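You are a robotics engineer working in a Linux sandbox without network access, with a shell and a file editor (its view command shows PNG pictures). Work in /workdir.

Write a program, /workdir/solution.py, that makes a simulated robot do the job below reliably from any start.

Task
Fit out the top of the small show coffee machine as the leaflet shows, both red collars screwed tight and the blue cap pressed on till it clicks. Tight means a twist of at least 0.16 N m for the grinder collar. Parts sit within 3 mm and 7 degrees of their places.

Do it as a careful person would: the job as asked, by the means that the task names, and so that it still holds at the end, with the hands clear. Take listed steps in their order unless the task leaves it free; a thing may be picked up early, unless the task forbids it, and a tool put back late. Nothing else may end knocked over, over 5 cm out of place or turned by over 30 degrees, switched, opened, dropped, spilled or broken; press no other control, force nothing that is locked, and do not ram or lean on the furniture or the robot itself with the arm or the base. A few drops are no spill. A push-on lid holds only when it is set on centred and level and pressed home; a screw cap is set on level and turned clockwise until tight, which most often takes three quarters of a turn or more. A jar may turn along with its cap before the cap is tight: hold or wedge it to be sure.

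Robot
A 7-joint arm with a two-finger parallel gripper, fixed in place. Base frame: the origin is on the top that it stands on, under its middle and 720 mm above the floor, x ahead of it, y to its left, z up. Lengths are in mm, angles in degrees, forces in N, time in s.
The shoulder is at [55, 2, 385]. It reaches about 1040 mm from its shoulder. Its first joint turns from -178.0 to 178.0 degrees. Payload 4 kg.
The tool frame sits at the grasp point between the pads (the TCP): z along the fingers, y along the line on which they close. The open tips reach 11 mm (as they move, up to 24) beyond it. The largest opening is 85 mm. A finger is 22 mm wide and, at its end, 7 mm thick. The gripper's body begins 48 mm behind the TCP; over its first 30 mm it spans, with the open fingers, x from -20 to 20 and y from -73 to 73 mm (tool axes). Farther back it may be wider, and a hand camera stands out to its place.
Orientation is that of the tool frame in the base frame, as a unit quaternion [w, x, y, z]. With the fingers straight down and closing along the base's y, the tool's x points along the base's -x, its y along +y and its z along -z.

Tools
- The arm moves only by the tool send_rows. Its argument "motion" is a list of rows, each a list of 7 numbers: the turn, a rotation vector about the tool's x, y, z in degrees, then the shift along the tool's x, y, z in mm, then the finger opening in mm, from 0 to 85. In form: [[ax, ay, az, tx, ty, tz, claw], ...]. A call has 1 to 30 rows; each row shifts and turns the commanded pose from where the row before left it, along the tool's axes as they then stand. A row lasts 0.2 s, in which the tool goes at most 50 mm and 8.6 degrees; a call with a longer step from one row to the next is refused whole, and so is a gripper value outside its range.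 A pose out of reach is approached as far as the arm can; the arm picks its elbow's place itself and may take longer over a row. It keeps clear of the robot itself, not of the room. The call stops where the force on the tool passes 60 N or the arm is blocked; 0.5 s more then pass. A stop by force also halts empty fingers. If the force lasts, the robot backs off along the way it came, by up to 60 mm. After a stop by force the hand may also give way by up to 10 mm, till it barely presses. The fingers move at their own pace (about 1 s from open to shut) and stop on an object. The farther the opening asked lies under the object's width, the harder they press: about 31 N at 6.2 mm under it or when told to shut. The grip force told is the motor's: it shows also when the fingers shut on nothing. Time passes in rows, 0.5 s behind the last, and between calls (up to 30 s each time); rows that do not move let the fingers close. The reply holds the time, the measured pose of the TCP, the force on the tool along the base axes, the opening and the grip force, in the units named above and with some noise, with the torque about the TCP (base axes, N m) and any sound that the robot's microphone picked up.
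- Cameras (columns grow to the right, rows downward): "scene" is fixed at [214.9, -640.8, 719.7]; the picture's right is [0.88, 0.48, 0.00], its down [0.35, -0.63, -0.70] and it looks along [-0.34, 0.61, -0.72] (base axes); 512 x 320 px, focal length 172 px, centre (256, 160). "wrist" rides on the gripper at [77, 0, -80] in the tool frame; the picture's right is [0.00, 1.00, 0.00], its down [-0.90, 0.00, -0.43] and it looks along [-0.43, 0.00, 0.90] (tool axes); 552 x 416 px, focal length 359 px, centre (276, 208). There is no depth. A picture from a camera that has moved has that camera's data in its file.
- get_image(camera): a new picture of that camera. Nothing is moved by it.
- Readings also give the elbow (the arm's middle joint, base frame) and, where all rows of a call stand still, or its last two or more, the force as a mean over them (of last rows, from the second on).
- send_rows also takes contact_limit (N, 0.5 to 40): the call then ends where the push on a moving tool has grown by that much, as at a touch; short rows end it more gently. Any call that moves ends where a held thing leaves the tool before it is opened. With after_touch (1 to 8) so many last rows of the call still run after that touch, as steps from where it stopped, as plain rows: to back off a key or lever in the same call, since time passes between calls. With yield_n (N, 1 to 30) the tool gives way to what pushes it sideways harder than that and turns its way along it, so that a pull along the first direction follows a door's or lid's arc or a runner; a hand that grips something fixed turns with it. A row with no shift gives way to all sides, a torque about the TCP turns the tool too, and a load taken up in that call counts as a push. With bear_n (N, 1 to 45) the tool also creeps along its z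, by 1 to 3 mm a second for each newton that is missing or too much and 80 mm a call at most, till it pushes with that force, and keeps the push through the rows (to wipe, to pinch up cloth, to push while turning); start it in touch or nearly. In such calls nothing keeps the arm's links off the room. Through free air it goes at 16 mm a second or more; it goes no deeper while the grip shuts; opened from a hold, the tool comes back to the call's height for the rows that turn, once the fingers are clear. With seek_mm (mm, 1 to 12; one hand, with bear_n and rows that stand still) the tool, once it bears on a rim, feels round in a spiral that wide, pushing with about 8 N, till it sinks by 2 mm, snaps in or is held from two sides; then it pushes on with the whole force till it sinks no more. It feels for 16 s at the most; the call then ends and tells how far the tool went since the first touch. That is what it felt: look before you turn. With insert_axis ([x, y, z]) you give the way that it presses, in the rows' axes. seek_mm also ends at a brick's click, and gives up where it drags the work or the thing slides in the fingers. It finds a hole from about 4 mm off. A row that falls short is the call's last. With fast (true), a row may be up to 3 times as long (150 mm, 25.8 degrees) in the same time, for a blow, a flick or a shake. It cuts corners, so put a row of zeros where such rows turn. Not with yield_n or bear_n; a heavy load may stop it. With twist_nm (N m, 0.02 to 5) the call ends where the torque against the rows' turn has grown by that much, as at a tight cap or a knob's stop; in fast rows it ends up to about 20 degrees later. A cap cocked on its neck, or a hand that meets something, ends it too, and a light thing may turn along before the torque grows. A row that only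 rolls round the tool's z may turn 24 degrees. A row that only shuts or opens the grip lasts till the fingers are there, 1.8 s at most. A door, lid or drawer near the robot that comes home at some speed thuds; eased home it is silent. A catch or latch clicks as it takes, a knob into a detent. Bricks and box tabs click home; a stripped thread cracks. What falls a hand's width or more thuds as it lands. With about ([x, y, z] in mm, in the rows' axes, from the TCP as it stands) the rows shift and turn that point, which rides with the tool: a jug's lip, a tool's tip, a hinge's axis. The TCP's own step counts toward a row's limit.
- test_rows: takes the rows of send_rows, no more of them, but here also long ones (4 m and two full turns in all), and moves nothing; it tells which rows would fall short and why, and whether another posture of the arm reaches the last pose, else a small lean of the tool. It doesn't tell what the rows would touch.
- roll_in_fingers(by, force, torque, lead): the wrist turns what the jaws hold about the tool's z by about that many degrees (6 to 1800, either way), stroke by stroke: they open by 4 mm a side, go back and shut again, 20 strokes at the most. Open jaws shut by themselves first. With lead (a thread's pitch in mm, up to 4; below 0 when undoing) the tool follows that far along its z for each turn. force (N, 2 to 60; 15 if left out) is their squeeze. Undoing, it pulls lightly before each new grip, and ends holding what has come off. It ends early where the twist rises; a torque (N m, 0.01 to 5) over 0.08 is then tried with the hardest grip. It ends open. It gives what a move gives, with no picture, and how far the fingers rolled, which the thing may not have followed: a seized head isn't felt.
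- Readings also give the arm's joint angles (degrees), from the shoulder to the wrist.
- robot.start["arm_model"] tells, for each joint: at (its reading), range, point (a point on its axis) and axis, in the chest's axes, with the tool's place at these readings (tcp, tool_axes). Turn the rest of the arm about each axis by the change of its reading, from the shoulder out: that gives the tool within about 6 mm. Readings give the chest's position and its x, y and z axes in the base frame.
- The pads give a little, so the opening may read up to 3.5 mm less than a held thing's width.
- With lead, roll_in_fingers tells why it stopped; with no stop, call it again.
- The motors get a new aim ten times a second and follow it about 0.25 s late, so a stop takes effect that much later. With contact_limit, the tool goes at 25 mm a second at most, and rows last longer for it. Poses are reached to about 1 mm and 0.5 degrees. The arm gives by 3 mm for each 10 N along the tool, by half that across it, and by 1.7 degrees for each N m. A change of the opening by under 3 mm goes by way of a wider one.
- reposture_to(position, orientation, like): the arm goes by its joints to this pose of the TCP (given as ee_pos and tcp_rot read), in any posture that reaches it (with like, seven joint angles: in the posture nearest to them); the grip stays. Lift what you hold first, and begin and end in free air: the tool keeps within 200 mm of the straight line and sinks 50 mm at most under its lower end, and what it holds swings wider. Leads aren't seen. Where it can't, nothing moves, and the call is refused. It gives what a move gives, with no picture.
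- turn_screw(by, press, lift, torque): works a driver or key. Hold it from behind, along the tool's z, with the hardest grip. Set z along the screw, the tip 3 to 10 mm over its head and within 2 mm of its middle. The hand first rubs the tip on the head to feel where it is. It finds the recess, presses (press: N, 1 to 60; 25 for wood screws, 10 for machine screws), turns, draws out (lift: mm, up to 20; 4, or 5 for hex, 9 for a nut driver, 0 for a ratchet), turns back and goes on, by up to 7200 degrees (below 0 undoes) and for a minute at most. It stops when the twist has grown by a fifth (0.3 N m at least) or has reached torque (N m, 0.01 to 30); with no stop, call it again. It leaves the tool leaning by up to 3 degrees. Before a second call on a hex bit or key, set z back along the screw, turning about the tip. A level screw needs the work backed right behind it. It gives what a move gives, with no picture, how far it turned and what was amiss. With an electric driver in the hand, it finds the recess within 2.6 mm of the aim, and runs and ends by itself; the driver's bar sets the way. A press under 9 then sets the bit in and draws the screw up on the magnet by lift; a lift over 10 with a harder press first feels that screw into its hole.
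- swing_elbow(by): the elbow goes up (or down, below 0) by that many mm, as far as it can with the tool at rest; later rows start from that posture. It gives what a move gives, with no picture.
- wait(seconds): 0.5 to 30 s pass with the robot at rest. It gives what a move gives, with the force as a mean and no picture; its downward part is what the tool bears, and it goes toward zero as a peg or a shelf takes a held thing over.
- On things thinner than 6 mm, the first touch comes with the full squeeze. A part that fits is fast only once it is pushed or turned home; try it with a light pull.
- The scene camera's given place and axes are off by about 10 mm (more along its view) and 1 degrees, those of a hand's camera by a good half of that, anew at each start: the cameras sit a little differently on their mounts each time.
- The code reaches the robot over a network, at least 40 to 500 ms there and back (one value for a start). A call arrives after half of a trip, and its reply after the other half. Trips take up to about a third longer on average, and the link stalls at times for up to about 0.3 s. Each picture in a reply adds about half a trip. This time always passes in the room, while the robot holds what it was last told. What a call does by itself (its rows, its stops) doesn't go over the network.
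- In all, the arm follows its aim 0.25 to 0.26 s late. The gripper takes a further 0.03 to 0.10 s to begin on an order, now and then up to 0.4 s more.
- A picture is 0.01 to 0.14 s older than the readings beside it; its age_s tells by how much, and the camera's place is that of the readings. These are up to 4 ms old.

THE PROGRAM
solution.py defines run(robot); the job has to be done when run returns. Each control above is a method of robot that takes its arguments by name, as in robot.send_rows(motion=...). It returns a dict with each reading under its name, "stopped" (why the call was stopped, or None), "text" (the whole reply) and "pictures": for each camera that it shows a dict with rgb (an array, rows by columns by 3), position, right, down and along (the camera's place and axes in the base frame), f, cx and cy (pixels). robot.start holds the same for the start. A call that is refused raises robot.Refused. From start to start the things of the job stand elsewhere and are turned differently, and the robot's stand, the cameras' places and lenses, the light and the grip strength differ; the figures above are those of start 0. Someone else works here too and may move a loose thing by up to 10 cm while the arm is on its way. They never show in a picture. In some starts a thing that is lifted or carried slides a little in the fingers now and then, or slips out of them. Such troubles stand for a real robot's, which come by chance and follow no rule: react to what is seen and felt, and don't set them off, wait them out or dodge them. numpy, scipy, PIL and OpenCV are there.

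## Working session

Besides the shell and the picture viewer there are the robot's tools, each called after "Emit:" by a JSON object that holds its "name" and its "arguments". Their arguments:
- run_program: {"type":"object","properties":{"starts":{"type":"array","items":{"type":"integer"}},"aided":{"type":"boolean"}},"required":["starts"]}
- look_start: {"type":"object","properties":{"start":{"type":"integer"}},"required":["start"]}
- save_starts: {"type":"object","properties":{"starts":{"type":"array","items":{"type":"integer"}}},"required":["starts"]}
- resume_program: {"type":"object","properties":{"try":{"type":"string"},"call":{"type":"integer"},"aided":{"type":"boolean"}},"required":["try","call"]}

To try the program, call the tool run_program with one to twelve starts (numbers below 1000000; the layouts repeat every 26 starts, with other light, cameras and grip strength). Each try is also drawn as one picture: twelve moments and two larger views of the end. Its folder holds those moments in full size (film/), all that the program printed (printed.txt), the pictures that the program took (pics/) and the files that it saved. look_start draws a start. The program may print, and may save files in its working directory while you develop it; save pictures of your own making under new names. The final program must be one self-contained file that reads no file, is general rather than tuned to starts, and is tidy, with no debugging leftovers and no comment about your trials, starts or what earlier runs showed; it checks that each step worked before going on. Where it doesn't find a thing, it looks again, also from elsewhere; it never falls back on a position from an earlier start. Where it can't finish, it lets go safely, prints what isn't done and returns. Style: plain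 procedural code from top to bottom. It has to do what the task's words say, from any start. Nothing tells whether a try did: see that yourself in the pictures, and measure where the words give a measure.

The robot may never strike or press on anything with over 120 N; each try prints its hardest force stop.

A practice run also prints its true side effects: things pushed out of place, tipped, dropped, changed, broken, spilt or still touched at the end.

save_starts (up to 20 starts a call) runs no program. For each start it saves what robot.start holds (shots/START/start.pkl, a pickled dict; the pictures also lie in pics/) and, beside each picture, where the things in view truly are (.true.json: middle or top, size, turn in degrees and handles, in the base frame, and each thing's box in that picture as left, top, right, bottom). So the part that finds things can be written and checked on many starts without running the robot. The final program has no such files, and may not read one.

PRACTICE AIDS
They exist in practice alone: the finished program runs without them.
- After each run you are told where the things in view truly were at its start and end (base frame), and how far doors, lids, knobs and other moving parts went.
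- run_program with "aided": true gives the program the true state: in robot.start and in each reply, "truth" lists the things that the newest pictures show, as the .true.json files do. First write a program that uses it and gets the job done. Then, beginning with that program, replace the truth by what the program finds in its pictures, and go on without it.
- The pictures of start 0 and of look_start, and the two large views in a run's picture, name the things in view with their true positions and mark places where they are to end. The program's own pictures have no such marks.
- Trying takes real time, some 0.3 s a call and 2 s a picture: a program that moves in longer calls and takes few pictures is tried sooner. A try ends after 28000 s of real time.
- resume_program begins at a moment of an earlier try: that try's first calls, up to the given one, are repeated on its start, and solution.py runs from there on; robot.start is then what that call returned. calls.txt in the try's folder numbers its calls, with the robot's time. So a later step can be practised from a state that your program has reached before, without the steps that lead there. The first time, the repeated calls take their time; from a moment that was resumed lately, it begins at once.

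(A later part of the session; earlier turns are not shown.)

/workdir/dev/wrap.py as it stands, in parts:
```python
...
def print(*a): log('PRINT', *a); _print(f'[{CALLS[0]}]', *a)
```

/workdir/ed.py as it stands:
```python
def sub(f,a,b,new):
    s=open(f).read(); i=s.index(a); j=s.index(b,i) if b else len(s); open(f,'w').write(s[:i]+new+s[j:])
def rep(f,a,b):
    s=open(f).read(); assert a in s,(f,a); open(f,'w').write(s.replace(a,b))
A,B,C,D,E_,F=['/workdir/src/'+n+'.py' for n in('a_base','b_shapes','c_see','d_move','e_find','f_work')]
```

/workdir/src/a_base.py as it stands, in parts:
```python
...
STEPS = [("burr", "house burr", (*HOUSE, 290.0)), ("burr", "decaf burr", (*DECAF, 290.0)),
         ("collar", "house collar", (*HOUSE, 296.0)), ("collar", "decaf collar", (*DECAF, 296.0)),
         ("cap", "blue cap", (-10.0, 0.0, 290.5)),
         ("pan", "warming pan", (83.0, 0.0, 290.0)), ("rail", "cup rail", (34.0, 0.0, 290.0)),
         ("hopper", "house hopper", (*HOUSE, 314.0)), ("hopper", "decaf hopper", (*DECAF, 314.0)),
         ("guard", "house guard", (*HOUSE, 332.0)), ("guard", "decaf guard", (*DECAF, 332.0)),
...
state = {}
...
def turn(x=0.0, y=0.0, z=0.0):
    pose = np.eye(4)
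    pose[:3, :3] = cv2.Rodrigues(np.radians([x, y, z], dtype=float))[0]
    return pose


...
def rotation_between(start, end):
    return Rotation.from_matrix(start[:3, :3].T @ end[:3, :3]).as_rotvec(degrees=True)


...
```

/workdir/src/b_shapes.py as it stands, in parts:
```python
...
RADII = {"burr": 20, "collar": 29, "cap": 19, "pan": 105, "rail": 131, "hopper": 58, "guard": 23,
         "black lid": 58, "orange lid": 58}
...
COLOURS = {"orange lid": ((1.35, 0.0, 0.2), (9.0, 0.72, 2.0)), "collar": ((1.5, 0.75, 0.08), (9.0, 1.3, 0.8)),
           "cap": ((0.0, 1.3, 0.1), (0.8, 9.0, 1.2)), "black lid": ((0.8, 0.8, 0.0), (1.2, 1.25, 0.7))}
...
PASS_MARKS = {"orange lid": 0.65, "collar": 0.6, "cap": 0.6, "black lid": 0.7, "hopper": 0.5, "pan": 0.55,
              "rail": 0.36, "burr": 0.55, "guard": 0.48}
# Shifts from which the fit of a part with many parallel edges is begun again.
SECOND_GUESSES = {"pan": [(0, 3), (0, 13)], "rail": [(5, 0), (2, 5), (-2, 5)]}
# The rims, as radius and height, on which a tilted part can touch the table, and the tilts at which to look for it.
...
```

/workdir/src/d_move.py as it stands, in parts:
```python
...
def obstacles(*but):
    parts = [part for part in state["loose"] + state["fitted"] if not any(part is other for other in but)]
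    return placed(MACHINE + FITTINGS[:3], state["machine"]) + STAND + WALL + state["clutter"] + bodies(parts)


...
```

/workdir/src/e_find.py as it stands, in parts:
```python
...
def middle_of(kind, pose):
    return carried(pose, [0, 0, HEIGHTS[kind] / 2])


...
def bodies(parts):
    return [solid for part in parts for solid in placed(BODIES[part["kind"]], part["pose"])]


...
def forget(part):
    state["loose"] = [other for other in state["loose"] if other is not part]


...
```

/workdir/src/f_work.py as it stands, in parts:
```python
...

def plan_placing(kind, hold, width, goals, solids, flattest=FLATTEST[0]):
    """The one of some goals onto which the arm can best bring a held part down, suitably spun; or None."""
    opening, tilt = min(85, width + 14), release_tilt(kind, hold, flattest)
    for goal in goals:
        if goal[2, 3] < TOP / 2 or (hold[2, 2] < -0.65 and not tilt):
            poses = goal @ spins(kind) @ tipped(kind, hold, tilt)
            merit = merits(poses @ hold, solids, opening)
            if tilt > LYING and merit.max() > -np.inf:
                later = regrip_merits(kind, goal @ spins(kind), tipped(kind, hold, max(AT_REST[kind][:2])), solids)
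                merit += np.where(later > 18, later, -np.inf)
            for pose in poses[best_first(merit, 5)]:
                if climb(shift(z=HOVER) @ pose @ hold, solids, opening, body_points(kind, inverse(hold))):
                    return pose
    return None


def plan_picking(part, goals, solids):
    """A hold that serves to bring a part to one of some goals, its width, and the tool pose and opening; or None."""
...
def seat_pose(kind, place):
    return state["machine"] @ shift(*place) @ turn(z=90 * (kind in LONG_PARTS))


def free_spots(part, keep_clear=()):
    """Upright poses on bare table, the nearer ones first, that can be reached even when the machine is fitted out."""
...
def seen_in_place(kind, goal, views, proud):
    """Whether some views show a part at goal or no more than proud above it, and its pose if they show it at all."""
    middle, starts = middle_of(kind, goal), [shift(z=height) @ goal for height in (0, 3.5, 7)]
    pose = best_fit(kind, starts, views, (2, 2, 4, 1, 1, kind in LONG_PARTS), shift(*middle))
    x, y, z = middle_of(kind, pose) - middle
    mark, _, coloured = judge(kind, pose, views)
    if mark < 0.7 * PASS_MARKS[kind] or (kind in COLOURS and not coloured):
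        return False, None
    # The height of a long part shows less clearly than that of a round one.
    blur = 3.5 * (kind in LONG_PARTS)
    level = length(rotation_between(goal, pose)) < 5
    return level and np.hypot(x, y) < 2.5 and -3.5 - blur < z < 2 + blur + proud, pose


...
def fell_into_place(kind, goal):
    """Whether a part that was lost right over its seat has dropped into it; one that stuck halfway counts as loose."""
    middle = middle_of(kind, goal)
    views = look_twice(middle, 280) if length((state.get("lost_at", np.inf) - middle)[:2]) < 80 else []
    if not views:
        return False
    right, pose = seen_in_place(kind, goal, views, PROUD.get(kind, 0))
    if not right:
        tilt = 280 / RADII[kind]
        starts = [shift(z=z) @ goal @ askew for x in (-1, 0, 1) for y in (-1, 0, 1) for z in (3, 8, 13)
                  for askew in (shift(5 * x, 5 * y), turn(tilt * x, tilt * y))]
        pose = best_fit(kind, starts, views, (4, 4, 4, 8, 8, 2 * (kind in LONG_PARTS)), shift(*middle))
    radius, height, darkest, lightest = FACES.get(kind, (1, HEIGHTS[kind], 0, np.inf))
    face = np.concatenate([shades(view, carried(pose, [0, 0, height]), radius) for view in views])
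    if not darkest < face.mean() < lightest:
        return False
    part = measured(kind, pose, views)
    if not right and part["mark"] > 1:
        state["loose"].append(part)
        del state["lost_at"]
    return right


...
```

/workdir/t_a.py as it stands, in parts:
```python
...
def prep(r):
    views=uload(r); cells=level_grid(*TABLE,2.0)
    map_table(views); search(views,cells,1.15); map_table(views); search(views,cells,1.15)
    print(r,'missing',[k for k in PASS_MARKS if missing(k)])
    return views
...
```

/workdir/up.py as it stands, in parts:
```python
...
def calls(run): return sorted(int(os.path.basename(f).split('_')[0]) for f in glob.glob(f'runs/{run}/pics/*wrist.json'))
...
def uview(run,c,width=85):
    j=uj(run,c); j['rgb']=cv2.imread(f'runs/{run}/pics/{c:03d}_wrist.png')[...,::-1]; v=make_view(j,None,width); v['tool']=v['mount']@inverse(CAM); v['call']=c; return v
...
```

```bash
cd /workdir && export OMP_NUM_THREADS=1 OPENBLAS_NUM_THREADS=1; cat > e1.py <<'EOF'
from ed import *
rep(B,'''              "rail": 0.36, "burr": 0.55, "guard": 0.48}
''','''              "rail": 0.36, "burr": 0.55, "guard": 0.48}
SEATED_MARKS = dict({kind: 0.7 * mark for kind, mark in PASS_MARKS.items()}, pan=0.55, rail=0.46)
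''')
rep(F,'''    if mark < 0.7 * PASS_MARKS[kind] or (kind in COLOURS''','''    if mark < SEATED_MARKS[kind] or (kind in COLOURS''')
rep(F,'''        tilt = 280 / RADII[kind]
''','''        roll, pitch = 280 / (16 if kind == "rail" else RADII[kind]), 280 / RADII[kind]
''')
rep(F,'''turn(tilt * x, tilt * y))]''','''turn(roll * x, pitch * y), turn(roll * x, 0, pitch * y))]''')
rep(F,'''def plan_placing(''','''def true_enough(kind, hold):
    """Whether a hold serves to put a part into its seat; the rail's unseen foot is only sure in a plain one."""
    return hold[2, 2] < -0.65 and (kind != "rail" or (abs(hold[0, 3]) < 48 and abs(hold[2, 1]) < 0.3))


def plan_placing(''')
rep(F,'''(hold[2, 2] < -0.65 and not tilt)''','''(true_enough(kind, hold) and not tilt)''')
EOF
python3 e1.py; cat > t_r4.py <<'EOF'
from t_a import *
import ov,base64,zlib
G=ov.__dict__
r='047_start1063'; prep(r)
gi=[int(l.split()[0]) for l in open(f'runs/{r}/calls.txt') if 'get_image' in l]; print([(a,b) for a,b in zip(calls(r)[1:],gi) if 310<a<346])
goals=[seat_pose(k,p) for k,n,p in STEPS]; g=goals[6]
state['fitted']=[dict(kind=STEPS[i][0],pose=goals[i],fast=True) for i in range(6)]
state['loose']=[p for p in state['loose'] if p['kind'] in('rail','hopper','guard','black lid','orange lid')]
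open('dev/s63.py','w').write('import pickle,base64,zlib\nS=pickle.loads(zlib.decompress(base64.b64decode(%r)))\n'%base64.b64encode(zlib.compress(pickle.dumps(state))))
p=next(p for p in state['loose'] if p['kind']=='rail'); t=time.time()
print(plan_picking(p,[g],obstacles(p)),time.time()-t); print(plan_picking(p,free_spots(p,bodies([p])),obstacles(p)),time.time()-t)
forget(p); G['look_twice']=lambda *a:[uview(r,506),uview(r,509)]; state['lost_at']=middle_of('rail',g)
print(fell_into_place('rail',g),time.time()-t); p=state['loose'][-1]; print(p,middle_of('rail',p['pose']),rotation_between(g,p['pose']))
print(plan_picking(p,[g],obstacles(p)))
EOF
python3 t_r4.py; cat dev/r.py
```

```text
047_start1063 missing []
[(313, 272), (316, 275), (320, 279), (322, 281), (325, 284), (334, 292), (342, 300), (345, 303)]
None 5.053872346878052
(array([[ 0.99,  0.  , -0.14, 65.43],
       [-0.09, -0.78, -0.62,  6.42],
       [-0.11,  0.63, -0.77, 59.92],
       [ 0.  ,  0.  ,  0.  ,  1.  ]]), 12, array([[  0.99,   0.09,  -0.07, 414.11],
       [  0.02,  -0.77,  -0.63, 242.83],
       [ -0.11,   0.63,  -0.77,  59.92],
       [  0.  ,   0.  ,   0.  ,   1.  ]]), 32) 5.691290378570557
False 10.107595920562744
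{'kind': 'rail', 'pose': array([[ -0.05,  -0.97,  -0.23, 356.62],
       [  1.  ,  -0.04,  -0.05,  49.98],
       [  0.04,  -0.24,   0.97, 296.77],
       [  0.  ,   0.  ,   0.  ,   1.  ]]), 'mark': np.float64(1.7176764500493578), 'looks': np.float64(2.0)} [349.81  48.59 324.93] [-13.65  -2.43   2.42]
(array([[ 1. ,  0. ,  0. ,  0. ],
       [ 0. , -1. , -0. ,  0. ],
       [ 0. ,  0. , -1. , 62.3],
       [ 0. ,  0. ,  0. ,  1. ]]), 12, array([[ -0.05,   0.97,   0.23, 341.99],
       [  1.  ,   0.04,   0.05,  47.  ],
       [  0.04,   0.24,  -0.97, 357.26],
       [  0.  ,   0.  ,   0.  ,   1.  ]]), 32)

import base64,zlib
def _run(robot):
    state.clear()
    state.update(robot=robot, claw=85, sounds="", held=None, fitted=[])
    state.update(pickle.loads(zlib.decompress(base64.b64decode(b'eJztnXucHVWV70+egLzCU94EwQhCgCHoAAI5XUfBEALhIRKC2knopPMO6TSQRKCTQMIjzOSaBiT4aERwUMBgRAdFcxgUZQySq4i8BhtxQGdEcoVBUR5379prrQO/314dIE1y/7j1+RTp+maxetc6Vft3Vv2qKh39r57Ur1IuF3buv3TL6TPbZ8z5TMvs2TNndy7deUb79FlzD/7MhJmzWw6e3j5tzuRxs2ePm9u5dKvPzG6ZMHNG25zZ7RPmdC7vXDqgjOxcutmMc1LI8s6RlUs7a33Gdy7pPLVz/5F9RvYf2X9xZ+uApQPOmTN3Vkv8n/pOPKLz8svS3/db2ufozpNOOumE18NS/mdkZU7n+MtrHR+be/tdj7/+/PAD711cnVAdPfyBJ187ZPPV568edWPb4rEv/Nfqn21/zh0v7HXK6tnLZjx3c4hrf2nNdS/WF65eW+9+cMwRlerXHlnSPfzO84d/+qdXz9nqRwuH//GIV395SYib8tvd/n75T3eoVnpc1g3vDMNYutn0cRNaJ89o6Wzt37pZ3LPWLd68X9uFkS48fr/D/hoyH3LeN0fVxkxcrTkOnF88/PLMOVXhwxdInP795++88d6zXvq4M5J1EnfNMW9ppAPOb508JzfOfmFjm1Dzwxs1b90+V/GtOv7zE7VK5WO16qFH1lLOOePGT2vpjAdIv2kzz+88YZdXXn99af/WyZNaO0f9vt/SATPb57TM7jxeh7J0wOQZMyJ4fZ2CibPHTe+5em/eW1gGz4TqYNyI9VRvfYtUr3/ruGkTM8Pse2k5yEFl7Nr29MtGL6mW/9PA81tCJeZ0juzTvrT/+HGzc/u578iTR/ZbEpMUR/TrI790TD3lW1x/82CEH+rwZZfm+bpL8ny0w1cuyvNBDp+1MM/XLsjzQx2+rCPPuy/O866L8rz5wjwf/Fkn/zwn/1wn/wVO/vOd/O1O/jlO/jYn/2wn/6w8r87M8/o0J36KEz/JiW9x4sc78c153jHW4Wc4/JQ8r4xw+LEO38/jVSePw3GSsXE6/AyHj83zanOe18c78S1O/CQnfooTP82Jx0nXjsM8Hzw7z5vb8rxrjpO/3cl/vpP/Aif/XCf/PCf/Z538Fzr5L3LyX5znyzry/NAFeb7W4bMW5vmgRXm+0uGjL8nzdQ5fdmmeH7o4z9c6fNaSPB90WZ6vdPjoy/N8HfLTdTz1LCedFU46K5x0VjjprHDSWeGks8JJZ3X8qKc6foeTzgonnRVOOiucdFY46azmR53V/Kizmh91VvOjzmp+1FnNjzqr+VFnNT/qrOZHnRVOOiucdFbjUWc1HnVW41FnNR51VuNRZ4WTzipHnVWOOiucdFY56qxy1FnjVSePw1FnbZwOR521OuQ56azV2YlHnbXP0YlHnbXjxIlHnbXjMM9JZ+04z3PSWTuPnPyos3aeOvlRZ20ecPKjzto84+RHnbV5LM9JZ22ezHPSWZuH85x01ub5PCedNR3Jc9JZ06k8J53V8aPO6vhRT3X8Died1fEjP0nHU89y0lnhpLPCSWeFk84KJ50VTjornHRWx496quN3OOmscNJZ4aSzwklnhZPOan7U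Wc2POqv5UWc1P+qs5ked1fyos5ofdVbzo85qftRZ4aSzwklnNR51VuNRZzUedVbjUWc1HnVWOOmsctRZ5aizwklnlaPOKkedNV518jgcddbG6XDUWatDnpPOWp2deNRZ+xydeNRZO06ceNRZOw7znHTWjvM8J52188jJjzpr56mTH3XW5gEnP+qszTNOftRZm8fynHTW5sk8J521eTjPSWdtns9z0lnTkTwnnTWdynPSWR0/6qyOH/VUx+9w0lkdP/KP6njqWU46K5x0VjjprHDSWeGks8JJZ4WTzur4UU91/A4nnRVOOiucdFY46axw0lnNjzqr+VFnNT/qrOZHndX8qLOaH3VW86POan7UWc2POiucdFY46azGo85qPOqsxqPOajzqrMajzgonnVWOOqscdVY46axy1FnlqLPGq04eh6PO2jgdjjprdchz0lmrsxOPOmufoxOPOmvHiROPOmvHYZ6Tztpxnueks3YeOflRZ+08dfKjzto84ORHnbV5xsmPOmvzWJ6Tzto8meekszYP5znprM3zeU46azqS56SzplN5Tjqr40ed1fGjnur4HU46q+NHfriOp57lpLPCSWeFk84KJ50VTjornHRWOOmsjh/1VMfvcNJZ4aSzwklnhZPOCied1fyos5ofdVbzo85qftRZzY86q/lRZzU/6qzmR53V/KizwklnhZPOajzqrMajzmo86qzGo85qPOqscNJZ5aizylFnhZPOKkedVY46a7zq5HE46qyN0+Gos1aHPCedtTo78aiz9jk68aizdpw48aizdhzmOemsHed5Tjpr55GTH3XWzlMnP+qszQNOftRZm2ec/KizNo/lOemszZN5Tjpr83Cek87aPJ/npLOmI3lOOms6leekszp+1FkdP+qpjt/hpLM6fuSykM7KQjorC+msLKSzspDOykI6KwvprCyks7KQzspCOisL6awspLOykM7KQjorC+ms5ked1fyos5ofdVbzo85qftRZzY86q/lRZzU/6qzmR52VhXRWFtJZjUed1XjUWY1HndV41FmNR52VhXRWOeqsctRZXVBndUGd1QV11njVyeNw52ZL0lnlqLPKUWdlIZ2VhXRW41FnNR51VuNRZzUedVbjUWdlIZ2VhXRWFtJZWUhnNT/qrOZHndX8qLOaH3VW86POan7UWc2POqv5UWc1P+qsLKSzspDOykI6KwvprCyks7KQzspCOisL6awspLOykM7KQjorC+msLKSzspDOykI6Kwv3s1UZTz3LuZ9NnPvZxLmfTZz72cS5n02c+9nEuZ9NnPvZxLmfTZz72cS5n02c+9nEuZ9NnPtZyU/9rOSnflbyUz8r+amflfzUz0p+6mclP/Wzkp/6WclP/Wzi3M8mzv2sxFM/K/HUz0o89bMST/2sxFM/mzj3s8KpnxVO/Wzi3M8Kp35WOPWzyqtOHodTP6vjdDj1s8Kpn03b3M+mbe5nJZ76WYmnflbiqZ+VeOpnJZ762bTN/Wza5n42bXM/m7a5n5X81M9KfupnJT/1s5Kf+lnJT/2s5Kd+VvJTPyv5qZ+V/NTPpm3uZ9M297Npm/vZtM39bNrmfjZtcz+btrmfTdvcz6Zt7mfTNvezaZv72bTN/Wza5n42bXM/m7a5n03b7M/qeOpZzv5s4uzPSn7yYWU8Dmd/NnH2ZxNnfzZx9mcTZ382cfZnE2d/NnH2ZxNnfzZx9mclP/mzkp/8WclP/qzkJ39W8pM/K/nJn5X85M9KfvJnJT/5s4mzP5s4+7MST/6sxJM/K/Hkz0o8+bMST/5s4uzPCid/Vjj5s4mzPyuc/Fnh5M8qrzp5HE7+rI7T4eTPCid/Nm2zP5u22Z+VePJnJZ78WYknf1biyZ+VePJn0zb7s2mb/dm0zf5s2mZ/VvKTPyv5yZ+V/OTPSn7yZyU/+bOSn/xZyU/+rOQnf1bykz+bttmfTdvsz6Zt9mfTNvuzaZv92bTN/mzaZn82bbM/m7bZn03b7M+mbfZn0zb7s2mb/dm0zf5s2mZ/Nm3z/cY6nnqW8/3GifP9xpKf7iuW8Tic7zdOnO83TpzvN06c7zdOnO83TpzvN06c7zdOnO83TpzvN06c7zeW/HS/seSn+40lP91vLPnpfmPJT/cbS36631jy0/3Gkp/uN5b8dL9x4ny/ceJ8v7HE0/3GEk/3G0s83W8s8XS/scTT/caJ8/3Gwul+Y+F0v3HifL+xcLrfWDjdb6y86uRxON1vrON0ON1vLJzuN07bfL9x2ub7jSWe7jeWeLrfWOLpfmOJp/uNJZ7uN07bfL9x2ub7jdM232+ctvl+Y8lP9xtLfrrfWPLT/caSn+43lvx0v7Hkp/uNJT/dbyz56X5jyU/3G6dtvt84bfP9xmmb7zdO23y/cdrm+43T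Nt9vnLb5fuO0zfcbp22+3zht8/3GaZvvN07bfL9x2ub7jdM232+ctvl+47TNz8/qeOpZzs/PJs7Pz0p+ek5WxuNwfn42cX5+NnF+fjZxfn42cX5+NnF+fjZxfn42cX5+NnF+fjZxfn5W8tPzs5Kfnp+V/PT8rOSn52clPz0/K/lRZzU/PT8r+en5WclPz88mzs/PJs7Pz0o8PT8r8fT8rMTT87MST8/PSjw9P5s4Pz8rnJ6fFU7PzybOz88Kp+dnhdPzs8qrTh6H0/OzOk6H0/Ozwun52bTNz8+mbX5+VuLp+VmJp+dnJZ6en5V4en5W4un52bTNz8+mbX5+Nm3z87Npm5+flfz0/Kzkp+dnJT89Pyv56flZyU/Pz0p+en5W8tPzs5Kfnp+V/PT8bNrm52fTNj8/m7b5+dm0zc/Ppm1+fjZt8/OzaZufn03b/Pxs2ubnZ9M2Pz+btvn52bTNz8+mbX5+Nm3z87Npm5+fTduks2N0PPUs5/dBJc7vg5L89N4nGY/D+X1QifP7oBLn90Elzu+DSpzfB5U4vw8qcX4fVOL8PqjE+X1QifP7oCQ/vQ9K8tP7oCQ/vQ9K8tP7oCQ/vQ9K8qPOan56H5Tkp/dBSX7UWeH8PqjE+X1QEk/vg5J4eh+UxNP7oCSe3gcl8aizwvl9UMLpfVDC6X1QifP7oITT+6CEo84arzp5HE7vg9JxOpzeByWc3geVtvl9UGmb3wcl8fQ+KImn90FJPL0PSuLpfVAST++DStv8Pqi0ze+DStv8Pqi0ze+Dkvz0PijJT++Dkvz0PijJT++Dkvz0PijJT++Dkvz0PijJT++Dkvz0Pqi0ze+DStv8Pqi0ze+DStv8Pqi0ze+DStv8Pqi0ze+DStv8Pqi0ze+DStv8Pqi0ze+DStv8Pqi0ze+DStv8Pqi0ze+DStuks5/W8dSznHRWOOmscNJZ4aSzwklnhZPOCied1fGjnur4HU46K5x0VjjprHDSWeGks5ofdVbzo85qftRZzY86q/lRZzU/6qzmR53V/Kizmh91VjjprHDSWY1HndV41FmNR53VeNRZjUedFU46qxx1VjnqrHDSWeWos8pRZ41XnTwOR521cTocddbqkOeks1ZnJx511j5HJx511o4TJx511o7DPCedteM8z0ln7Txy8qPO2nnq5EedtXnAyY86a/OMkx911uaxPCedtXkyz0lnbR7Oc9JZm+fznHTWdCTPSWdNp/KcdFbHjzqr40c91fE7nHRWxw+8Y5yOp57lqLPKUWeVo84qR51VjjqrHHVWOeqsjX9BnqPO2vg78hx1VjnqrHLUWeWos5Z/Xp6jzlr+C/Icddbyt+c56qzlb8tz1FnLPyvPUWeVo85a/BQnfpIT3+LEj3fim/Mcddb4GQ4/Jc9RZ40f6/D9PF518jh8RJ6jzjb2y+Fj8xx1tlFnJ74lz1FnG5+7Ez/NiZ+Z56izjeM2z1FnG+eFk789z1FnG+epk39unqPONuYNJ/+FeY4625jH8hx1tjFP5jnqbGMeznPU2cY8n+eosw0dyXPU2YZO5TnqrI1/SZ6jztr4HY46a+NH/T1Hx1PPcupnhVM/K5z6WeHUzwqnflY49bPCqZ/V8WPfquN3OPWzwqmfFU79rHDqZ4VTP6v5sZ/V/NjPan7sZzU/9rOaH/tZzY/9rObHflbzYz+r+bGfFU79rHDqZzUe+1mNx35W47Gf1XjsZzUe+1nh1M8qx35WOfazwqmfVY79rHLsZ41XnTwOx37Wxulw7GetDnlO/azV2YnHftY+Ryce+1k7Tpx47GftOMxz6mftOM9z6mftPHLyYz9r56mTH/tZmwec/NjP2jzj5Md+1uaxPKd+1ubJPKd+1ubhPKd+1ub5PKd+1nQkz6mfNZ3Kc+pndfzYz+r4sW/V8Tuc+lkdP+rvRB1PPcupnxVO/axw6meFUz8rnPpZ4dTPCqd+VsePfauO3+HUzwqnflY49bPCqZ8VTv2s5sd+VvNjP6v5sZ/V/NjPan7sZzU/9rOaH/tZzY/9rObHflY49bPCqZ/VeOxnNR77WY3HflbjsZ/VeOxnhVM/qxz7WeXYzwqnflY59rPKsZ81XnXyOBz7WRunw7GftTrkOfWzVmcnHvtZ+xydeOxn7Thx4rGfteMwz6mfteM8z6mftfPIyY/9rJ2nTn7sZ20ecPJjP2vzjJMf+1mbx/Kc+lmbJ/Oc+lmbh/Oc+lmb5/Oc+lnTkTynftZ0Ks+pn9XxYz+r48e+VcfvcOpndfyov5N1PPUsp35WOPWzwqmfFU79rHDqZ4VTPyuc+lkdP/atOn6HUz8rnPpZ4dTPCqd+Vjj1s5of+1nNj/2s5sd+VvNjP6v5sZ/V/NjPan7sZzU/9rOaH/tZ4dTPCqd+VuOxn9V4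7Gc1HvtZjcd+VuOxnxVO/axy7GeVYz8rnPpZ5djPKsd+1njVyeNw7GdtnA7HftbqkOfUz1qdnXjsZ+1zdOKxn7XjxInHftaOwzynftaO8zynftbOIyc/9rN2njr5sZ+1ecDJj/2szTNOfuxnbR7Lc+pnbZ7Mc+pnbR7Oc+pnbZ7Pc+pnTUfynPpZ06k8p35Wx4/9rI4f+1Ydv8Opn9Xxo/5O1fHUs5z6WeHUzwqnflY49bPCqZ8VTv2scOpndfzYt+r4HU79rHDqZ4VTPyuc+lnh1M9qfuxnNT/2s5of+1nNj/2s5sd+VvNjP6v5sZ/V/NjPan7sZ4VTPyuc+lmNx35W47Gf1XjsZzUe+1mNx35WOPWzyrGfVY79rHDqZ5VjP6sc+1njVSePw7GftXE6HPtZq0OeUz9rdXbisZ+1z9GJx37WjhMnHvtZOw7znPpZO87znPpZO4+c/NjP2nnq5Md+1uYBJz/2szbPOPmxn7V5LM+pn7V5Ms+pn7V5OM+pn7V5Ps+pnzUdyXPqZ02n8pz6WR0/9rM6fuxbdfwOp35Wx4/6O0PHU89y6meFUz8rnPpZ4dTPCqd+Vjj1s8Kpn9XxY9+q43c49bPCqZ8VTv2scOpnhVM/q/mxn9X82M9qfuxnNT/2s5of+1nNj/2s5sd+VvNjP6v5sZ8VTv2scOpnNR77WY3HflbjsZ/VeOxnNR77WeHUzyrHflY59rPCqZ9Vjv2scuxnjVedPA7HftbG6XDsZ60OeU79rNXZicd+1j5HJx77WTtOnHjsZ+04zHPqZ+04z3PqZ+08cvJjP2vnqZMf+1mbB5z82M/aPOPkx37W5rE8p37W5sk8p37W5uE8p37W5vk8p37WdCTPqZ81ncpz6md1/NjP6vixb9XxO5z6WR0/8OosHU89y1FnlaPOKkedVY46qxx1VjnqrHLUWRv/gjxHnbXxd+Q56qxy1FnlqLPKUWct/7w8R521/BfkOeqs5W/Pc9RZy9+W56izln9WnqPOKkedtfgpTvwkJ77FiR/vxDfnOeqs8TMcfkqeo84aP9bh+3m86uRx+Ig8R51t7JfDx+Y56myjzk58S56jzjY+dyd+mhM/M89RZxvHbZ6jzjbOCyd/e56jzjbOUyf/3DxHnW3MG07+C/McdbYxj+U56mxjnsxz1NnGPJznqLONeT7PUWcbOpLnqLMNncpz1Fkb/5I8R5218TscddbGj33uuTqeepbTdWPhdN1YOF03Fk7XjYXTdWPhdN1YOF031vHj9WEdv8PpurFwum4snK4bC6frxsLpurHmx+vGmh+vG2t+vG6s+fG6sebH68aaH68ba368bqz58bqx5sfrxsLpurFwum6s8XjdWOPxurHG43VjjcfrxhqP142F03Vj5XjdWDleNxZO142V43Vj5Xjd2HjVyeNwvG5s43Q4Xje2OuQ5XTe2OjvxeN3YPkcnHq8b23HixON1YzsO85yuG9txnud03djOIyc/Xje289TJj9eNbR5w8uN1Y5tnnPx43djmsTyn68Y2T+Y5XTe2eTjP6bqxzfN5TteNTUfynK4bm07lOV031vHjdWMdP14f1vE7nK4b6/iB12freOpZjjqrHHVWOeqsctRZ5aizylFnlaPO2vgX5DnqrI2/I89RZ5WjzipHnVWOOmv55+U56qzlvyDPUWctf3ueo85a/rY8R521/LPyHHVWOeqsxU9x4ic58S1O/HgnvjnPUWeNn+HwU/Icddb4sQ7fz+NVJ4/DR+Q56mxjvxw+Ns9RZxt1duJb8hx1tvG5O/HTnPiZeY462zhu8xx1tnFeOPnb8xx1tnGeOvnn5jnqbGPecPJfmOeos415LM9RZxvzZJ6jzjbm4TxHnW3M83mOOtvQkTxHnW3oVJ6jztr4l+Q56qyN3+GoszZ+vJ48R8dTz3LyZ4WTPyuc/Fnh5M8KJ39WOPmzwsmf1fGjD6vjdzj5s8LJnxVO/qxw8meFkz+r+dGf1fzoz2p+9Gc1P/qzmh/9Wc2P/qzmR39W86M/q/nRnxVO/qxw8mc1Hv1ZjUd/VuPRn9V49Gc1Hv1Z4eTPKkd/Vjn6szovoz+rHP1Z5ejPGq86eRyO/qyN0+Hoz1od8pz8WauzE4/+rH2OTjz6s3acOPHoz9pxmOfkz9pxnufkz9p55ORHf9bOUyc/+rM2Dzj50Z+1ecbJj/6szWN5Tv6szZN5Tv6szcN5Tv6szfN5Tv6s6Uiekz9rOpXn5M/q+NGf1fGjD6vjdzj5szp+vJ7cruOpZzn5s8LJnxVO/qxw8meFkz8rnPxZ4eTP6vjRh9XxO5z8WeHkzwonf1Y4+bPCyZ/V/OjPan70ZzU/+rOaH/1ZzY/+rOZHf1bzoz+r+dGf1fzozwonf1Y4+bMaj/6sxqM/q/Ho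z2o8+rMaj/6scPJnlaM/qxz9WZ1/0Z9Vjv6scvRnjVedPA5Hf9bG6XD0Z60OeU7+rNXZiUd/1j5HJx79WTtOnHj0Z+04zHPyZ+04z3PyZ+08cvKjP2vnqZMf/VmbB5z86M/aPOPkR3/W5rE8J3/W5sk8J3/W5uE8J3/W5vk8J3/WdCTPyZ81ncpz8md1/OjP6vjRh9XxO5z8WR0/Xk8+T8dTz3LyZ4WTPyuc/Fnh5M8KJ39WOPmzwsmf1fGjD6vjdzj5s8LJnxVO/qxw8meFkz+r+dGf1fzoz2p+9Gc1P/qzmh/9Wc2P/qzmR39W86M/q/nRnxVO/qxw8mc1Hv1ZjUd/VuPRn9V49Gc1Hv1Z4eTPKkd/Vjn6s8LJn1WO/qxy9GeNV508Dkd/1sbpcPRnrQ55Tv6s1dmJR3/WPkcnHv1ZO06cePRn7TjMc/Jn7TjPc/Jn7Txy8qM/a+epkx/9WZsHnPzoz9o84+RHf9bmsTwnf9bmyTwnf9bm4Twnf9bm+Twnf9Z0JM/JnzWdynPyZ3X86M/q+NGH1fE7nPxZHT9eTz5fx1PPcvJnhZM/K5z8WeHkzwonf1Y4+bPCyZ/V8aMPq+N3OPmzwsmfFU7+rHDyZ4WTP6v50Z/V/OjPan70ZzU/+rOaH/1ZzY/+rOZHf1bzoz+r+dGfFU7+rHDyZzUe/VmNR39W49Gf1Xj0ZzUe/Vnh5M8qR39WOfqzOs+iP6sc/Vnl6M8arzp5HI7+rI3T4ejPWh3ynPxZq7MTj/6sfY5OPPqzdpw48ejP2nGY5+TP2nGe5+TP2nnk5Ed/1s5TJz/6szYPOPnRn7V5xsmP/qzNY3lO/qzNk3lO/qzNw3lO/qzN83lO/qzpSJ6TP2s6lefkz+r40Z/V8aMPq+N3OPmzOn68njxXx1PPcvJnhZM/K5z8WeHkzwonf1Y4+bPCyZ/V8aMPq+N3OPmzwsmfFU7+rHDyZ4WTP6v50Z/V/OjPan70ZzU/+rOaH/1ZzY/+rOZHf1bzoz+r+dGfFU7+rHDyZzUe/VmNR39W49Gf1Xj0ZzUe/Vnh5M8qR39WOfqzOm+iP6sc/Vnl6M8arzp5HI7+rI3T4ejPWh3ynPxZq7MTj/6sfY5OPPqzdpw48ejP2nGY5+TP2nGe5+TP2nnk5Ed/1s5TJz/6szYPOPnRn7V5xsmP/qzNY3lO/qzNk3lO/qzNw3lO/qzN83lO/qzpSJ6TP2s6lefkz+r40Z/V8aMPq+N3OPmzOn68njxPx1PPcvJnhZM/K5z8WeHkzwonf1Y4+bPCyZ/V8aMPq+N3OPmzwsmfFU7+rHDyZ4WTP6v50Z/V/OjPan70ZzU/+rOaH/1ZzY/+rOZHf1bzoz+r+dGfFU7+rHDyZzUe/VmNR39W49Gf1Xj0ZzUe/Vnh5M8qR39WOfqzOj+iP6sc/Vnl6M8arzp5HI7+rI3T4ejPWh3ynPxZq7MTj/6sfY5OPPqzdpw48ejP2nGY5+TP2nGe5+TP2nnk5Ed/1s5TJz/6szYPOPnRn7V5xsmP/qzNY3lO/qzNk3lO/qzNw3lO/qzN83lO/qzpSJ6TP2s6lefkz+r40Z/V8aMPq+N3OPmzOn68njxfx1PPcvJnhZM/K5z8WeHkzwonf1Y4+bPCyZ/V8aMPq+N3OPmzwsmfFU7+rHDyZ4WTP6v50Z/V/OjPan70ZzU/+rOaH/1ZzY/+rOZHf1bzoz+r+dGfFU7+rHDyZzUe/VmNR39W49Gf1Xj0ZzUe/Vnh5M8qR39WOfqzwsmfVY7+rHL0Z41XnTwOR3/Wxulw9GetDnlO/qzV2YlHf9Y+Ryce/Vk7Tpx49GftOMxz8mftOM9z8mftPHLyoz9r56mTH/1Zmwec/OjP2jzj5Ed/1uaxPCd/1ubJPCd/1ubhPCd/1ub5PCd/1nQkz8mfNZ3Kc/Jndfzoz+r40YfV8Tuc/FkdP15P/qyOp57l5M8KJ39WOPmzwsmfFU7+rHDyZ4WTP6vjRx9Wx+9w8meFkz8rnPxZ4eTPCid/VvOjP6v50Z/V/OjPan70ZzU/+rOaH/1ZzY/+rOZHf1bzoz8rnPxZ4eTPajz6sxqP/qzGoz+r8ejPajz6s8LJn1WO/qxy9Gd1HkR/Vjn6s8rRnzVedfI4HP1ZG6fD0Z+1OuQ5+bNWZyce/Vn7HJ149GftOHHi0Z+14zDPyZ+14zzPyZ+188jJj/6snadOfvRnbR5w8qM/a/OMkx/9WZvH8pz8WZsn85z8WZuH85z8WZvn85z8WdORPCd/1nQqz8mf1fGjP6vjRx9Wx+9w8md1/Hg9+SIdTz3LyZ8VTv6scPJnhZM/K5z8WeHkzwonf1bHjz6sjt/h5M8KJ39WOPmzwsmfFU7+rOZHf1bzoz+r+dGf1fzoz2p+9Gc1P/qzmh/9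Wc2P/qzmR39WOPmzwsmf1Xj0ZzUe/VmNR39W49Gf1Xj0Z4WTP6sc/Vnl6M/qvIb+rHL0Z5WjP2u86uRxOPqzNk6Hoz9rdchz8metzk48+rP2OTrx6M/aceLEoz9rx2Gekz9rx3mekz9r55GTH/1ZO0+d/OjP2jzg5Ed/1uYZJz/6szaP5Tn5szZP5jn5szYP5zn5szbP5zn5s6YjeU7+rOlUnpM/q+NHf1bHjz6sjt/h5M/q+PF68sU6nnqWkz8rnPxZ4eTPCid/Vjj5s8LJnxVO/qyOH31YHb/DyZ8VTv6scPJnhZM/K5z8Wc2P/qzmR39W86M/q/nRn9X86M9qfvRnNT/6s5of/VnNj/6scPJnhZM/q/Hoz2o8+rMaj/6sxqM/q/Hozwonf1Y5+rPK0Z/V+Qv9WeXozypHf9Z41cnjcPRnbZwOR3/W6pDn5M9anZ149Gftc3Ti0Z+148SJR3/WjsM8J3/WjvM8J3/WziMnP/qzdp46+dGftXnAyY/+rM0zTn70Z20ey3PyZ22ezHPyZ20eznPyZ22ez3PyZ01H8pz8WdOpPCd/VseP/qyOH31YHb/DyZ/V8SPv0PHUs5x0VjjprHDSWeGks8JJZ4WTzgonndXxo57q+B1OOiucdFY46axw0lnhpLOaH3VW86POan7UWc2POqv5UWc1P+qs5ked1fyos5ofdVY46axw0lmNR53VeNRZjUed1XjUWY1HnRVOOqscdVY56qzOU6izylFnlaPOGq86eRyOOmvjdDjqrNUhz0lnrc5OPOqsfY5OPOqsHSdOPOqsHYd5Tjprx3mek87aeeTkR52189TJjzpr84CTH3XW5hknP+qszWN5Tjpr82Sek87aPJznpLM2z+c56azpSJ6TzppO5TnprI4fdVbHj3qq43c46ayOH3i3o7PdNv48R53ttvrkOepst9U/z1Fnu+3zzXPUWRu/w1Fnu+34zHPUWeWos8pRZy3/vDxHnbX8F+Q56qzlb89z1FnL35bnqLOWf1aeo84qR521+ClO/CQnvsWJH+/EN+c56qzxMxx+Sp6jzho/1uH7ebzq5HH4iDxHnW3sl8PH5jnqbKPOTnxLnqPONj53J36aEz8zz1FnG8dtnqPONs4LJ397nqPONs5TJ//cPEedbcwbTv4L8xx1tjGP5TnqbGOezHPU2cY8nOeos415Ps9RZxs6kueosw2dynPUWRv/kjxHnbXxOxx11saP90ct0PHUs5zuNxZO9xsLp/uNhdP9xsLpfmPhdL+xcLrfWMeP9xXr+B1O9xsLp/uNhdP9xsLpfmPhdL+x5sf7jTU/3m+s+fF+Y82P9xtrfrzfWPPj/caaH+831vx4v7Hmx/uNhdP9xsLpfmONx/uNNR7vN9Z4vN9Y4/F+Y43H+42F0/3GyvF+Y+V4v7HOO3i/sXK831j5fh6vOnkcjvcb2zgdjvcbWx3ynO43tjo78Xi/sX2OTjzeb2zHiROP9xvbcZjndL+xHed5Tvcb23nk5Mf7je08dfLj/cY2Dzj58X5jm2ec/Hi/sc1jeU73G9s8med0v7HNw3lO9xvbPJ/ndL+x6Uie0/3GplN5Tvcb6/jxfmMdP95XrON3ON1vrOMHPnihjqee5aizylFnlaPOKkedVY46qxx1VjnqrI1/QZ6jztr4O/IcdVY56qxy1FnlqLOWf16eo85a/gvyHHXW8rfnOeqs5W/Lc9RZyz8rz1FnlaPOWvyUPEedtfiWPEedtfjmPEedNX6Gw0/Jc9RZ48c6fD+PV508Dh+R56izjf1y+Ng8R51t1NmJb8lz1NnG5+7ET8tz1NnGcZjnqLON4zzPUWcb55GT//w8R51tnNdO/nl5jjrbmGec/BflOepsY97Lc9TZxrya56izjXk7z1FnG7qQ56izDd3Jc9TZhq7lOeqsjf+yPEedtfE7evoGnb368tPTD51zOse39m/dbGTl0s7WLZZ0ntq5/8g+I/cdefLiztb9Li8OP7CyMZYwrpVNlcr+xXvr04qwGdbusF1p6v1fVQ+/a23Ie0T4HbuEddkG/I74/8YcrWG9pEg5Y+74Ozbe0nfF0qbDOl5uemDikcVVv/xA0ffZX/R27arxPw9OPLJpYf35pgX148N+Dgprxzv+HQvbrmvqs2LH4tz7PloMvHDBJqtd2Idq3xVfaPr8ddsV1eXbFR1DFvVS3eKc1tXUMeTGpvjn74fc19S2w+7F4bt9OvyeXcPvWf6Of8+KZ/ZuembpLWX9KivO2YS1q1QmThzY1HfFmqYNPR7evMTP5O6m6vJ9Qs7BRZ8VBxWzdzituOe0uUXT0IOLhfUHm2INcv9n5P2enb2ecTSHv9885D5zk9buC8OeqcZztWnoXmGfVvfSGDqqC9vuaqrfdVDYr1nh+Phs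8bfJlxfj1l5ZjOk6vZi4asfi5xPvalq76uKmPqOGyO+sV4cNG1YeU3E88Wcvd4w5/IH3FtWhEzdp7d48j/eaVlRVhyqVC8L61bCftxcvHPmV4ltjFhYtq04Mx+J+RWXUNqGuf2zqaLu/XGPN4rn4szV7FCe+sLopzpOhhtU3Jo7HZYzraDuymFdbuElrV45lxRNhLPsU37751vDz0t4YQxVrV6msKVaN+V6o3ZeKF49cXMy5bWY4h8eEc/i4on7X4eUa63Fx25jiqy+fXMT5se+zf47jaYrnaJ9RE5vinPL56+5vuunleMydsYl1dk11zZovNH1g+nZFn1F7FVE30jy/oUvMUQ+5Do1zaPHYfTcW3S/9e3HnmIfDsffDsN9fL+oDvxzW5cXgY64ous9eWK71uy4Jx+PS4q7LLy115fUTPxyOzZ2LOLdVl29RavSkyr7lef+LVxZtgtp1VOMcd/2wiU1xTjrxhc2KcyYeW2x129G9eM6G2o36js1JXTtfH9Z7w/rfoSZPFn/7zoPF4Ct+FOr5vVC7b4W6fb1c63fdGs7hb4e58abi4iHLiwVbnydz2pmhdmPCn81FR31mMazj8uKg0V/ZSLWLundQ0K9TQ71uaaqMerjpxSMHhvNlSBjrR4sTXji/178bx3MsHitxn7vu7wzr3WH9XTjW+tQqz75UVJ79r6J5z9+G2j0W6vaLcq3f9VAYzxPFWc/dF+JWhfXGsu6hmShzVCqfL6rdXy7mNN8Sfr71Xa1dPCfjXBF1qXXUH4Lu9S+P+Y4hHyleXHxiMWnU5DD2xeF3X/Yu1G5x+H63Q/hdE0L9rgvrPWH9Q6jB5rVDP7RNbdnULWortxlQW7ZXn1r32X8r4lq/65XiqBNeLVYP/O+iz7O/KM/zeLxWKneXtQ/1CbX7STj2Hnw3aheOr63K70fx+2f8zrFw65fKc2dBfXgY2+lF07xzQr0Whnn5quKoV1cUT7309TC+fw7H4EnF1rf1L06qXkPa9naX+JnFz+uegbuHY2dq0bzoi2H9cVifK1be857aynv2qq19bY9Qu11D7XaqzTp4u3LtPnv72gMTt611tA0Ix2ao50t/Ls/zSuV35TFbqfw+1O758OdDb6N2Pc7f1bQ2l+dj1O94Psbv7/WBBwYtG1HOGVHPVwz7XKjbivKY72i7s/jevj8Mtfth8ZMPryi2vG1O8e0XjipOuuoJ93vrW13iMRfHEPum+Hu7JtwU1gfC+j/F2ju2qa29432hdoeG2g0NtTsg1O395dp99pDaxW371G6YsFM4LkM9529dG33lFrVKZWBt7TkDw5+bh/WVt1O7pvg9EvcnfrZxvo/aGHufb415uPx+22fF4eF4PzXUbnJRD9/jx61dUtww4epS6zrq3w21+7di3J7/Huaax8Lf/6fM4deX9Y3H52HDVoXjblVPn9V6lqQTc5oPCOOYXRw5YUUxt/a98DmFea32arHuhu1r624YEtajQu2aQu2OCXU7sly7zz6q1jXhH8J6QKhdqOf8fULt9gz12i3Ubrfw5/Zvu3ZxHorfFeP38L4rTmyK/XDso+4Z2K+I9Yq9T+x1fn3Q2PJ8jDofz8fuW74aPuvbin2uuLucO+L4H9shztF/Ls7qqtTiuRDnkjgXp/4m9jnNGzjfpZ4i9mFRJ5uGfql4/+DvFxMrjxdf6/5b0bx221rz2n3D+o9hHRlqd0qo26hy/fKEUbV7TmuqrRx7TKhdqOf8D4Xa/UMY58FhHfKOaxe/hy9o2yLMvf2KNH8dUp6Pcb6vLj83HDcXFbedd1Ux/Zqbws/fCn93T6jdmvBd4KHihpW/KZ6qPVfs9rW/h7FvFj7vrcO4B7xLtUvXZ/qs2KrsH4YMXhT0KR7zcY5/PsxXW9aq3XuHdVhYjw/r2FC3ceVaP+1TYf1EqN0poXahnvNHhNp9LIzzqA2qXdTBjvCdu2PIaeFcGB/m/M+G+ezKcD5eF+bRrnDefS0cW7cXt5734/J8bJr3u2Lef/w51O6VcJ70Ddr2nnIOebXPrqFu24Wf43eFx8JnsCpeTwvr6LBWot5ucO36jBpYzjOjqjuHen0m1OvasK4O67PF4HWb1Qav2z2sh4S1FtZPhnVqqF177ana9NrakZND7VrC+EI9538q1OqkXqld/C5RXf6/Qg2vK+evBfVvludj1/0/DbV7MNTu4eK5M/4zHH+vhroOqIXPvjboY9uHuu1cm/XT3Wvbfe59YUx7lt8P4nHYUf9ZqbP1gYtCrn8s4veYOCdsaO3SUn4G8pnEz+Zf43egsPYP+79LWA8KazWsp4djqyXUaXKtedHkWnV5S5j3JtYqo6aEvxvfq7ULfWKo3T1hnr8/HF8Ph++Yvw21Wxdq95dQu9eKZVP71c77RtCy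13aphbmw9h+ffn+o3Qdrgz53cBjf0LDuGtYBte6Xflt+r4860lGfVH5P7rvi1ri/uTG8rSX28LE3jr1edeinw9iuDevqsD5bjL5ys1Cr3cN6SFhrZW1GXxnmvPmfCLX7RKjdKaF2p4banVEbfMxZvV67SuWRULv/U85f49b2K8/H0VduG37/DuGYem/t2uv3CvX7YKjPobV9rjgi/P2x4e+PCesBYd0prH1qXTs/HvZlVVivLPvx+D2wN+a6ON6Jq9Y0ndW1R3HmaccVy7/TUTx0TVf4nO4L65+KWfO3DOPcuzbqqsOCdh5d1iWObdb8plC7plC7Y0Ltjg21K0LtjqtVh56wQbXraHs09ARHh+/ei8N6e1gfDutroX8ZFI6vnYOm7xl+/77h938g1O7AMF8cUrvm+qNq6/700dq4PU/Y0M/ubS7pXF1QP7mcCx6de3Vx/XW3FY/MfaDY9azniqFfHBg+y/h9Y/9Qu/3LMcXPNJ4TzYuGhtodEGr3wVC7g0PtDgu1+/C7UrtZB+8Q5tgP1ILm1ka//8Ph938k1G54qF2t9t0rTwj1OyPowdkbuXbpuIvfneJ37UOHTS3rt9tZdwbdeqIY9LG+MoYdQ+12LH+O50KcS5oX7Rpqt1Oo3c6hdruF2u0Vave+2m33HlDuZ9zfuN9p/28v63FPqMvCUJ9KppeM1zxi7x570OryS8N6W1h/FdZXwzy3fa3r/iFhPSpo+4jw+08OtTst1O6TQRtOq41+5OTaob8fWRv01+PXe86ma2W9oxMxT5w7z5n4UlOsX/ctl4T11rA+FObq/ynSZ1cJtauUn2McT5yDmxcNCLWL/W2o76iBoXbvKXu0q365a2360+8P+7FD0OTXg1b/OqzfDOuSoN3Di4X13zh9eDwW9LruJXKsPCS/f3s5luIxdZytHfVaqN3wULuPhNr9Y/idw8r1jVrxVNCKp4JW9FnRWX7niddrVzzz5V66flepxJ64Y8iqpnAOhs95bvicvxr+/HGo3QMy/kcCe6T8OX6OUbvqA58O38EeD333E2E++l1RnffHck6f9vQWtZNf2Clbu6YNrt1hb1rjOTzrpweG2n0g1G7f8Dv3Ltf4s35HaQrjuidodUfbDWXvFHuoeO0gXXvZ8CVek4i9cdPQD4faLAr16Aq1+2L4fTfJPqwMtVtZ/hyP/6j59YHfD7VbFWK/HWp3d3kt6tH7Hi+uf+aFYsrEgeV5HlLXYt2TZq7v+s/6arcXrcdcvUf4/vveULsdQr22DXXbslzjz5HF60DxelC6LnRdeZ0oXi+KPXxv1C0tb9aMjrZzw++YGj6nebIfl4XaXVb+HOeN+sBry+vIHUPCz3ctDbXrLL/Dfv6Z7xf/e81Dxda3vVjcfNx7erF2MVd+jd9dula+Hnqwv4Rj+/lyjT9HNqq6eZhP/lRURt0X1i+F83VaWPcorwMkn7G5KR43G1i8pugl1gcOC/PpsUX0QzqGxGtSw0SbquFzayp/jvPtayfOKEZddXYYz3EhdkR5zf26ZxYVD6z5QrHVbXeHv3si9MevFb1Tuz/2uB51wlPhO++vQ70eDHX7SbnGn1d0PFKc2bUujPelsP48rDeHz/SS4trrRpT1Sz7t5uX5uyHXU+L/G68JRF8mzkdRO/qMuiZo3i+b0v50h5+fTj+veKUpXsuI/k70zaJuxZ49jimOLY6xGsYar9+ldUNq96P1ri9Pvqfs2ZrXfi3U7cvlGn8e0xV7o7W2xs80frZxjJUV8b6U5vWM560t8fp+vM4TPbh0/azUoGqaT8vvQk2x740/T5y4uLx3YGH9m6UvG/uSeA6Un2UcUzg34jXjN6/vpHZfeEtrnJejn9xRvzjo+MxyPauro9il/vnw9//yhvXWcq2GzzaNsVe+71VbKzeWx0485mIt4vzX0zyQjvGk8VGj33jNPvoU+fXt1K71La9xXo73McRrVdXuvcv1sI6mYpet5xfR92usl2TWDatdPHbi9euvLT+8+NaYvcL89XI4pl4vWTwek47EdTCs5f6X13NXDHumadXNBwXdOFvOBW99K7WL90299TXOy/HPeC7E+2nicbDb1lsWyTN943oErfF7xTup3aRV8bv1srKvaIxlUDmPxmuNq+/ar4h+UyVeXwlzXKWyDtbuch3WsUXZk6zZ9cAQv5XMwT2tXu06qun+pGVva43zcvwznS/pmlqsX/Kc37iu5bXsY5a/7Wsq6R4cHEtHOXfFuS9+30vfgzpgbcTH3/va678p57o1uz4t9/Vg/JvXvium9db9DD0t1TSnvHGt01r2gb1wLUqXqA/xXI0e8VuJT7FfkPO798bx/5f1L/G22sWdSzebMK19zpyW2Z2f6tz/ws79Wz84stJ6YGvfpQPbJoybNm52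5/LO1m2W9p18ROfll6Vbb/u1bn/SSSed8HpYyv+MrIREtc1P6CNpF4eo1oNaT27dr9a/8uw5tQSGHv/6uhTQejDfzNt/ZP/Fna3bXV7r+MaJZ/5+3nf+e7iO8vVy+c3qxb+a3LrifHy76rrhb9pc1lGXeOOar6R7nA3/Py7rhpc3G3+IR9j30nJ8g3JVbD16ZJ/2Ru1Obj3VKUf9tHG9VI4h85bvVlyznnJUei7H+V/Hl9tu5HJUnj2rl8px2fPFz898YD3l6Lqo56PjibM2bTma9zy1l8px83Nf+dMdu5zaczkGX9hjOb5x75hNW45Ltjyll8rxyj5P7PbkPuspR9eCnspx8awbNnE5Rr//6F4qx4u//9zqQb9aTznqC3s8Om7p/8lNW46VYz/US+X46Mc7f1bb9rSeyzFrUY/laD8Q3we+kcsRjbTeKcfpx/9o7LrD11OOQZf0WI7Hv/SJTVuOO8Ye0ltzx+FHVaZdOqrnclTn9VSOvc+buonLsWzq0F4qx4wdH3jttNPWc3R09Xx0nDt0E5ej2n1Ab30rfepXN3z33PWU49BLeyzHZnefvmnLse70Ib1Ujq7bn/zo7svWU456z+X44gmbuBxd97+vl8rxvfnPPnvR7espx+jFPZZj2KP4/2/kctxz1269VI5q7aVttrxvl2qP5aj2+DVs7yN+jd9bNnI5olPbO+V4eMVvnr/itCbYHSzH+T0eHdMPGb1py/Hi4oeK3inHeT8c2nTHo6OqPZaju+cv6U8uw39mZSOXo6O+upfK0XXLzl/40bhDYHegHM1zejw6tv3rcZu2HLttvbyXynHm9U9vc/8Ptu+5HNXZPZVj+I3j8GTbyOXoPvtzvVSOG8f+4b8OOeXMao/l6Oq5hbt+5MYrxzr9+zdd/ql8/m2WI7ubtmCDjuXAfyrHiXOXd7kct5139cYsx6ELq95uvpVivOvliI8UbMRyVPEfRnLi3OVdLkf3LR0bsxzN8P4SL85d3vW5o1fL0bGeL+nLFla93XxL1XjXyzHqvI16dOC/FubEucu7XI6OIW0bsxxr080bud18S9V4t8sRn2jbmFPp/+PlWNDWu+U4qd7jbq5dWPV2860U490vR/34Xi3Hx+o97mZ1UdXbzbdUjQ0pR8vSAdNmzmxrEa97af+pk2ec07n0PTNnj5sxqWXwtMlho/+sGPBOdv+I+x9ePnfhZNi9RtwfKsuu2/k2/Icc39nuL+0/fdzsqZ3hE9yutvkx2zXtfuf3/zK8/BTLXZzaJn/1L39/admJ925VTX+1+Tkz28fPmdg+rfPyeGhMubBvpbJ04ISZ06LRP+XisPVO9ntB11c+s9UC/ActG3Ffbd+pcuKHZ9R7Y7+nLI6DLHeta/QeN02f8re011OuMP7XHRd/dnr35mmXp/xT4I2dnbIs/ued7mj38JdP/uiT/o5Orw193zdfPhf+foN3dOVlT9bmvJ939H3nHnLtv704ILujS/tNGDfrnX+kU2t/uGroTvhvlzbirp5/+2HffX5+vZf3dOdJf//O1Of+Tnuawgfl93SL8dPGTZhanrzveH8Hj10+c+XTM9z9/fKqR3ecfjf+G80bvL873vv4f6z51P/Q/p6576777/mTbfP7O7B15qxZLRtwvn7k8cHHze5hZ0cMH3HMmbuc29s72//OI2//+L/9lXZ22el3/tM538gfxlN+siHn6+u/Oeq4m2fgvzjciPv3WS92Pja+18/XX7Y9+cy0H/yFdnR8v98uqbz26vD8+Tpr3Iz1f6Rfn3f4QR/55eeG37rkX6/+4mvPr7YxfOqYn+9x3EVV4cM1Tv/+n2++7eoVl0yu9/KeHr7ZC4/ssRd/pI9dvNlNzx3mzEz9Z4+bPG39u9o+f27LlWuuHd5/9vNL7n+1savjDrjpS9WxHVXhwzVO//6Jj5/ywTMGzq/28q4u3fGC1Y9/slLFXb1mn75Tul7uk9/VAZPax83egGnpuh9PveXxbniF6RviLhy+z4HTrjqv3sv7etO1jx79g8kvOdPwjvkz9bUNOVMv/MbkMbvfi/8WdyPu1Tue//SUo3HK2uAdnXVP29d3/+ufaUcPffmKowfNefOH2tJ+8P8FGPxqBw=='))))
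    note(robot.start); state['lost_at']=np.array([237,122,380],float)
    steps = [(name, kind, seat_pose(kind, place)) for kind, name, place in STEPS]
    state['fitted']=[dict(kind=k,pose=g,fast=True) for _,k,g in steps[:1]]
    for name,kind,goal in steps[1:3]:
        print(name,persist(name,fit,kind,goal))
```

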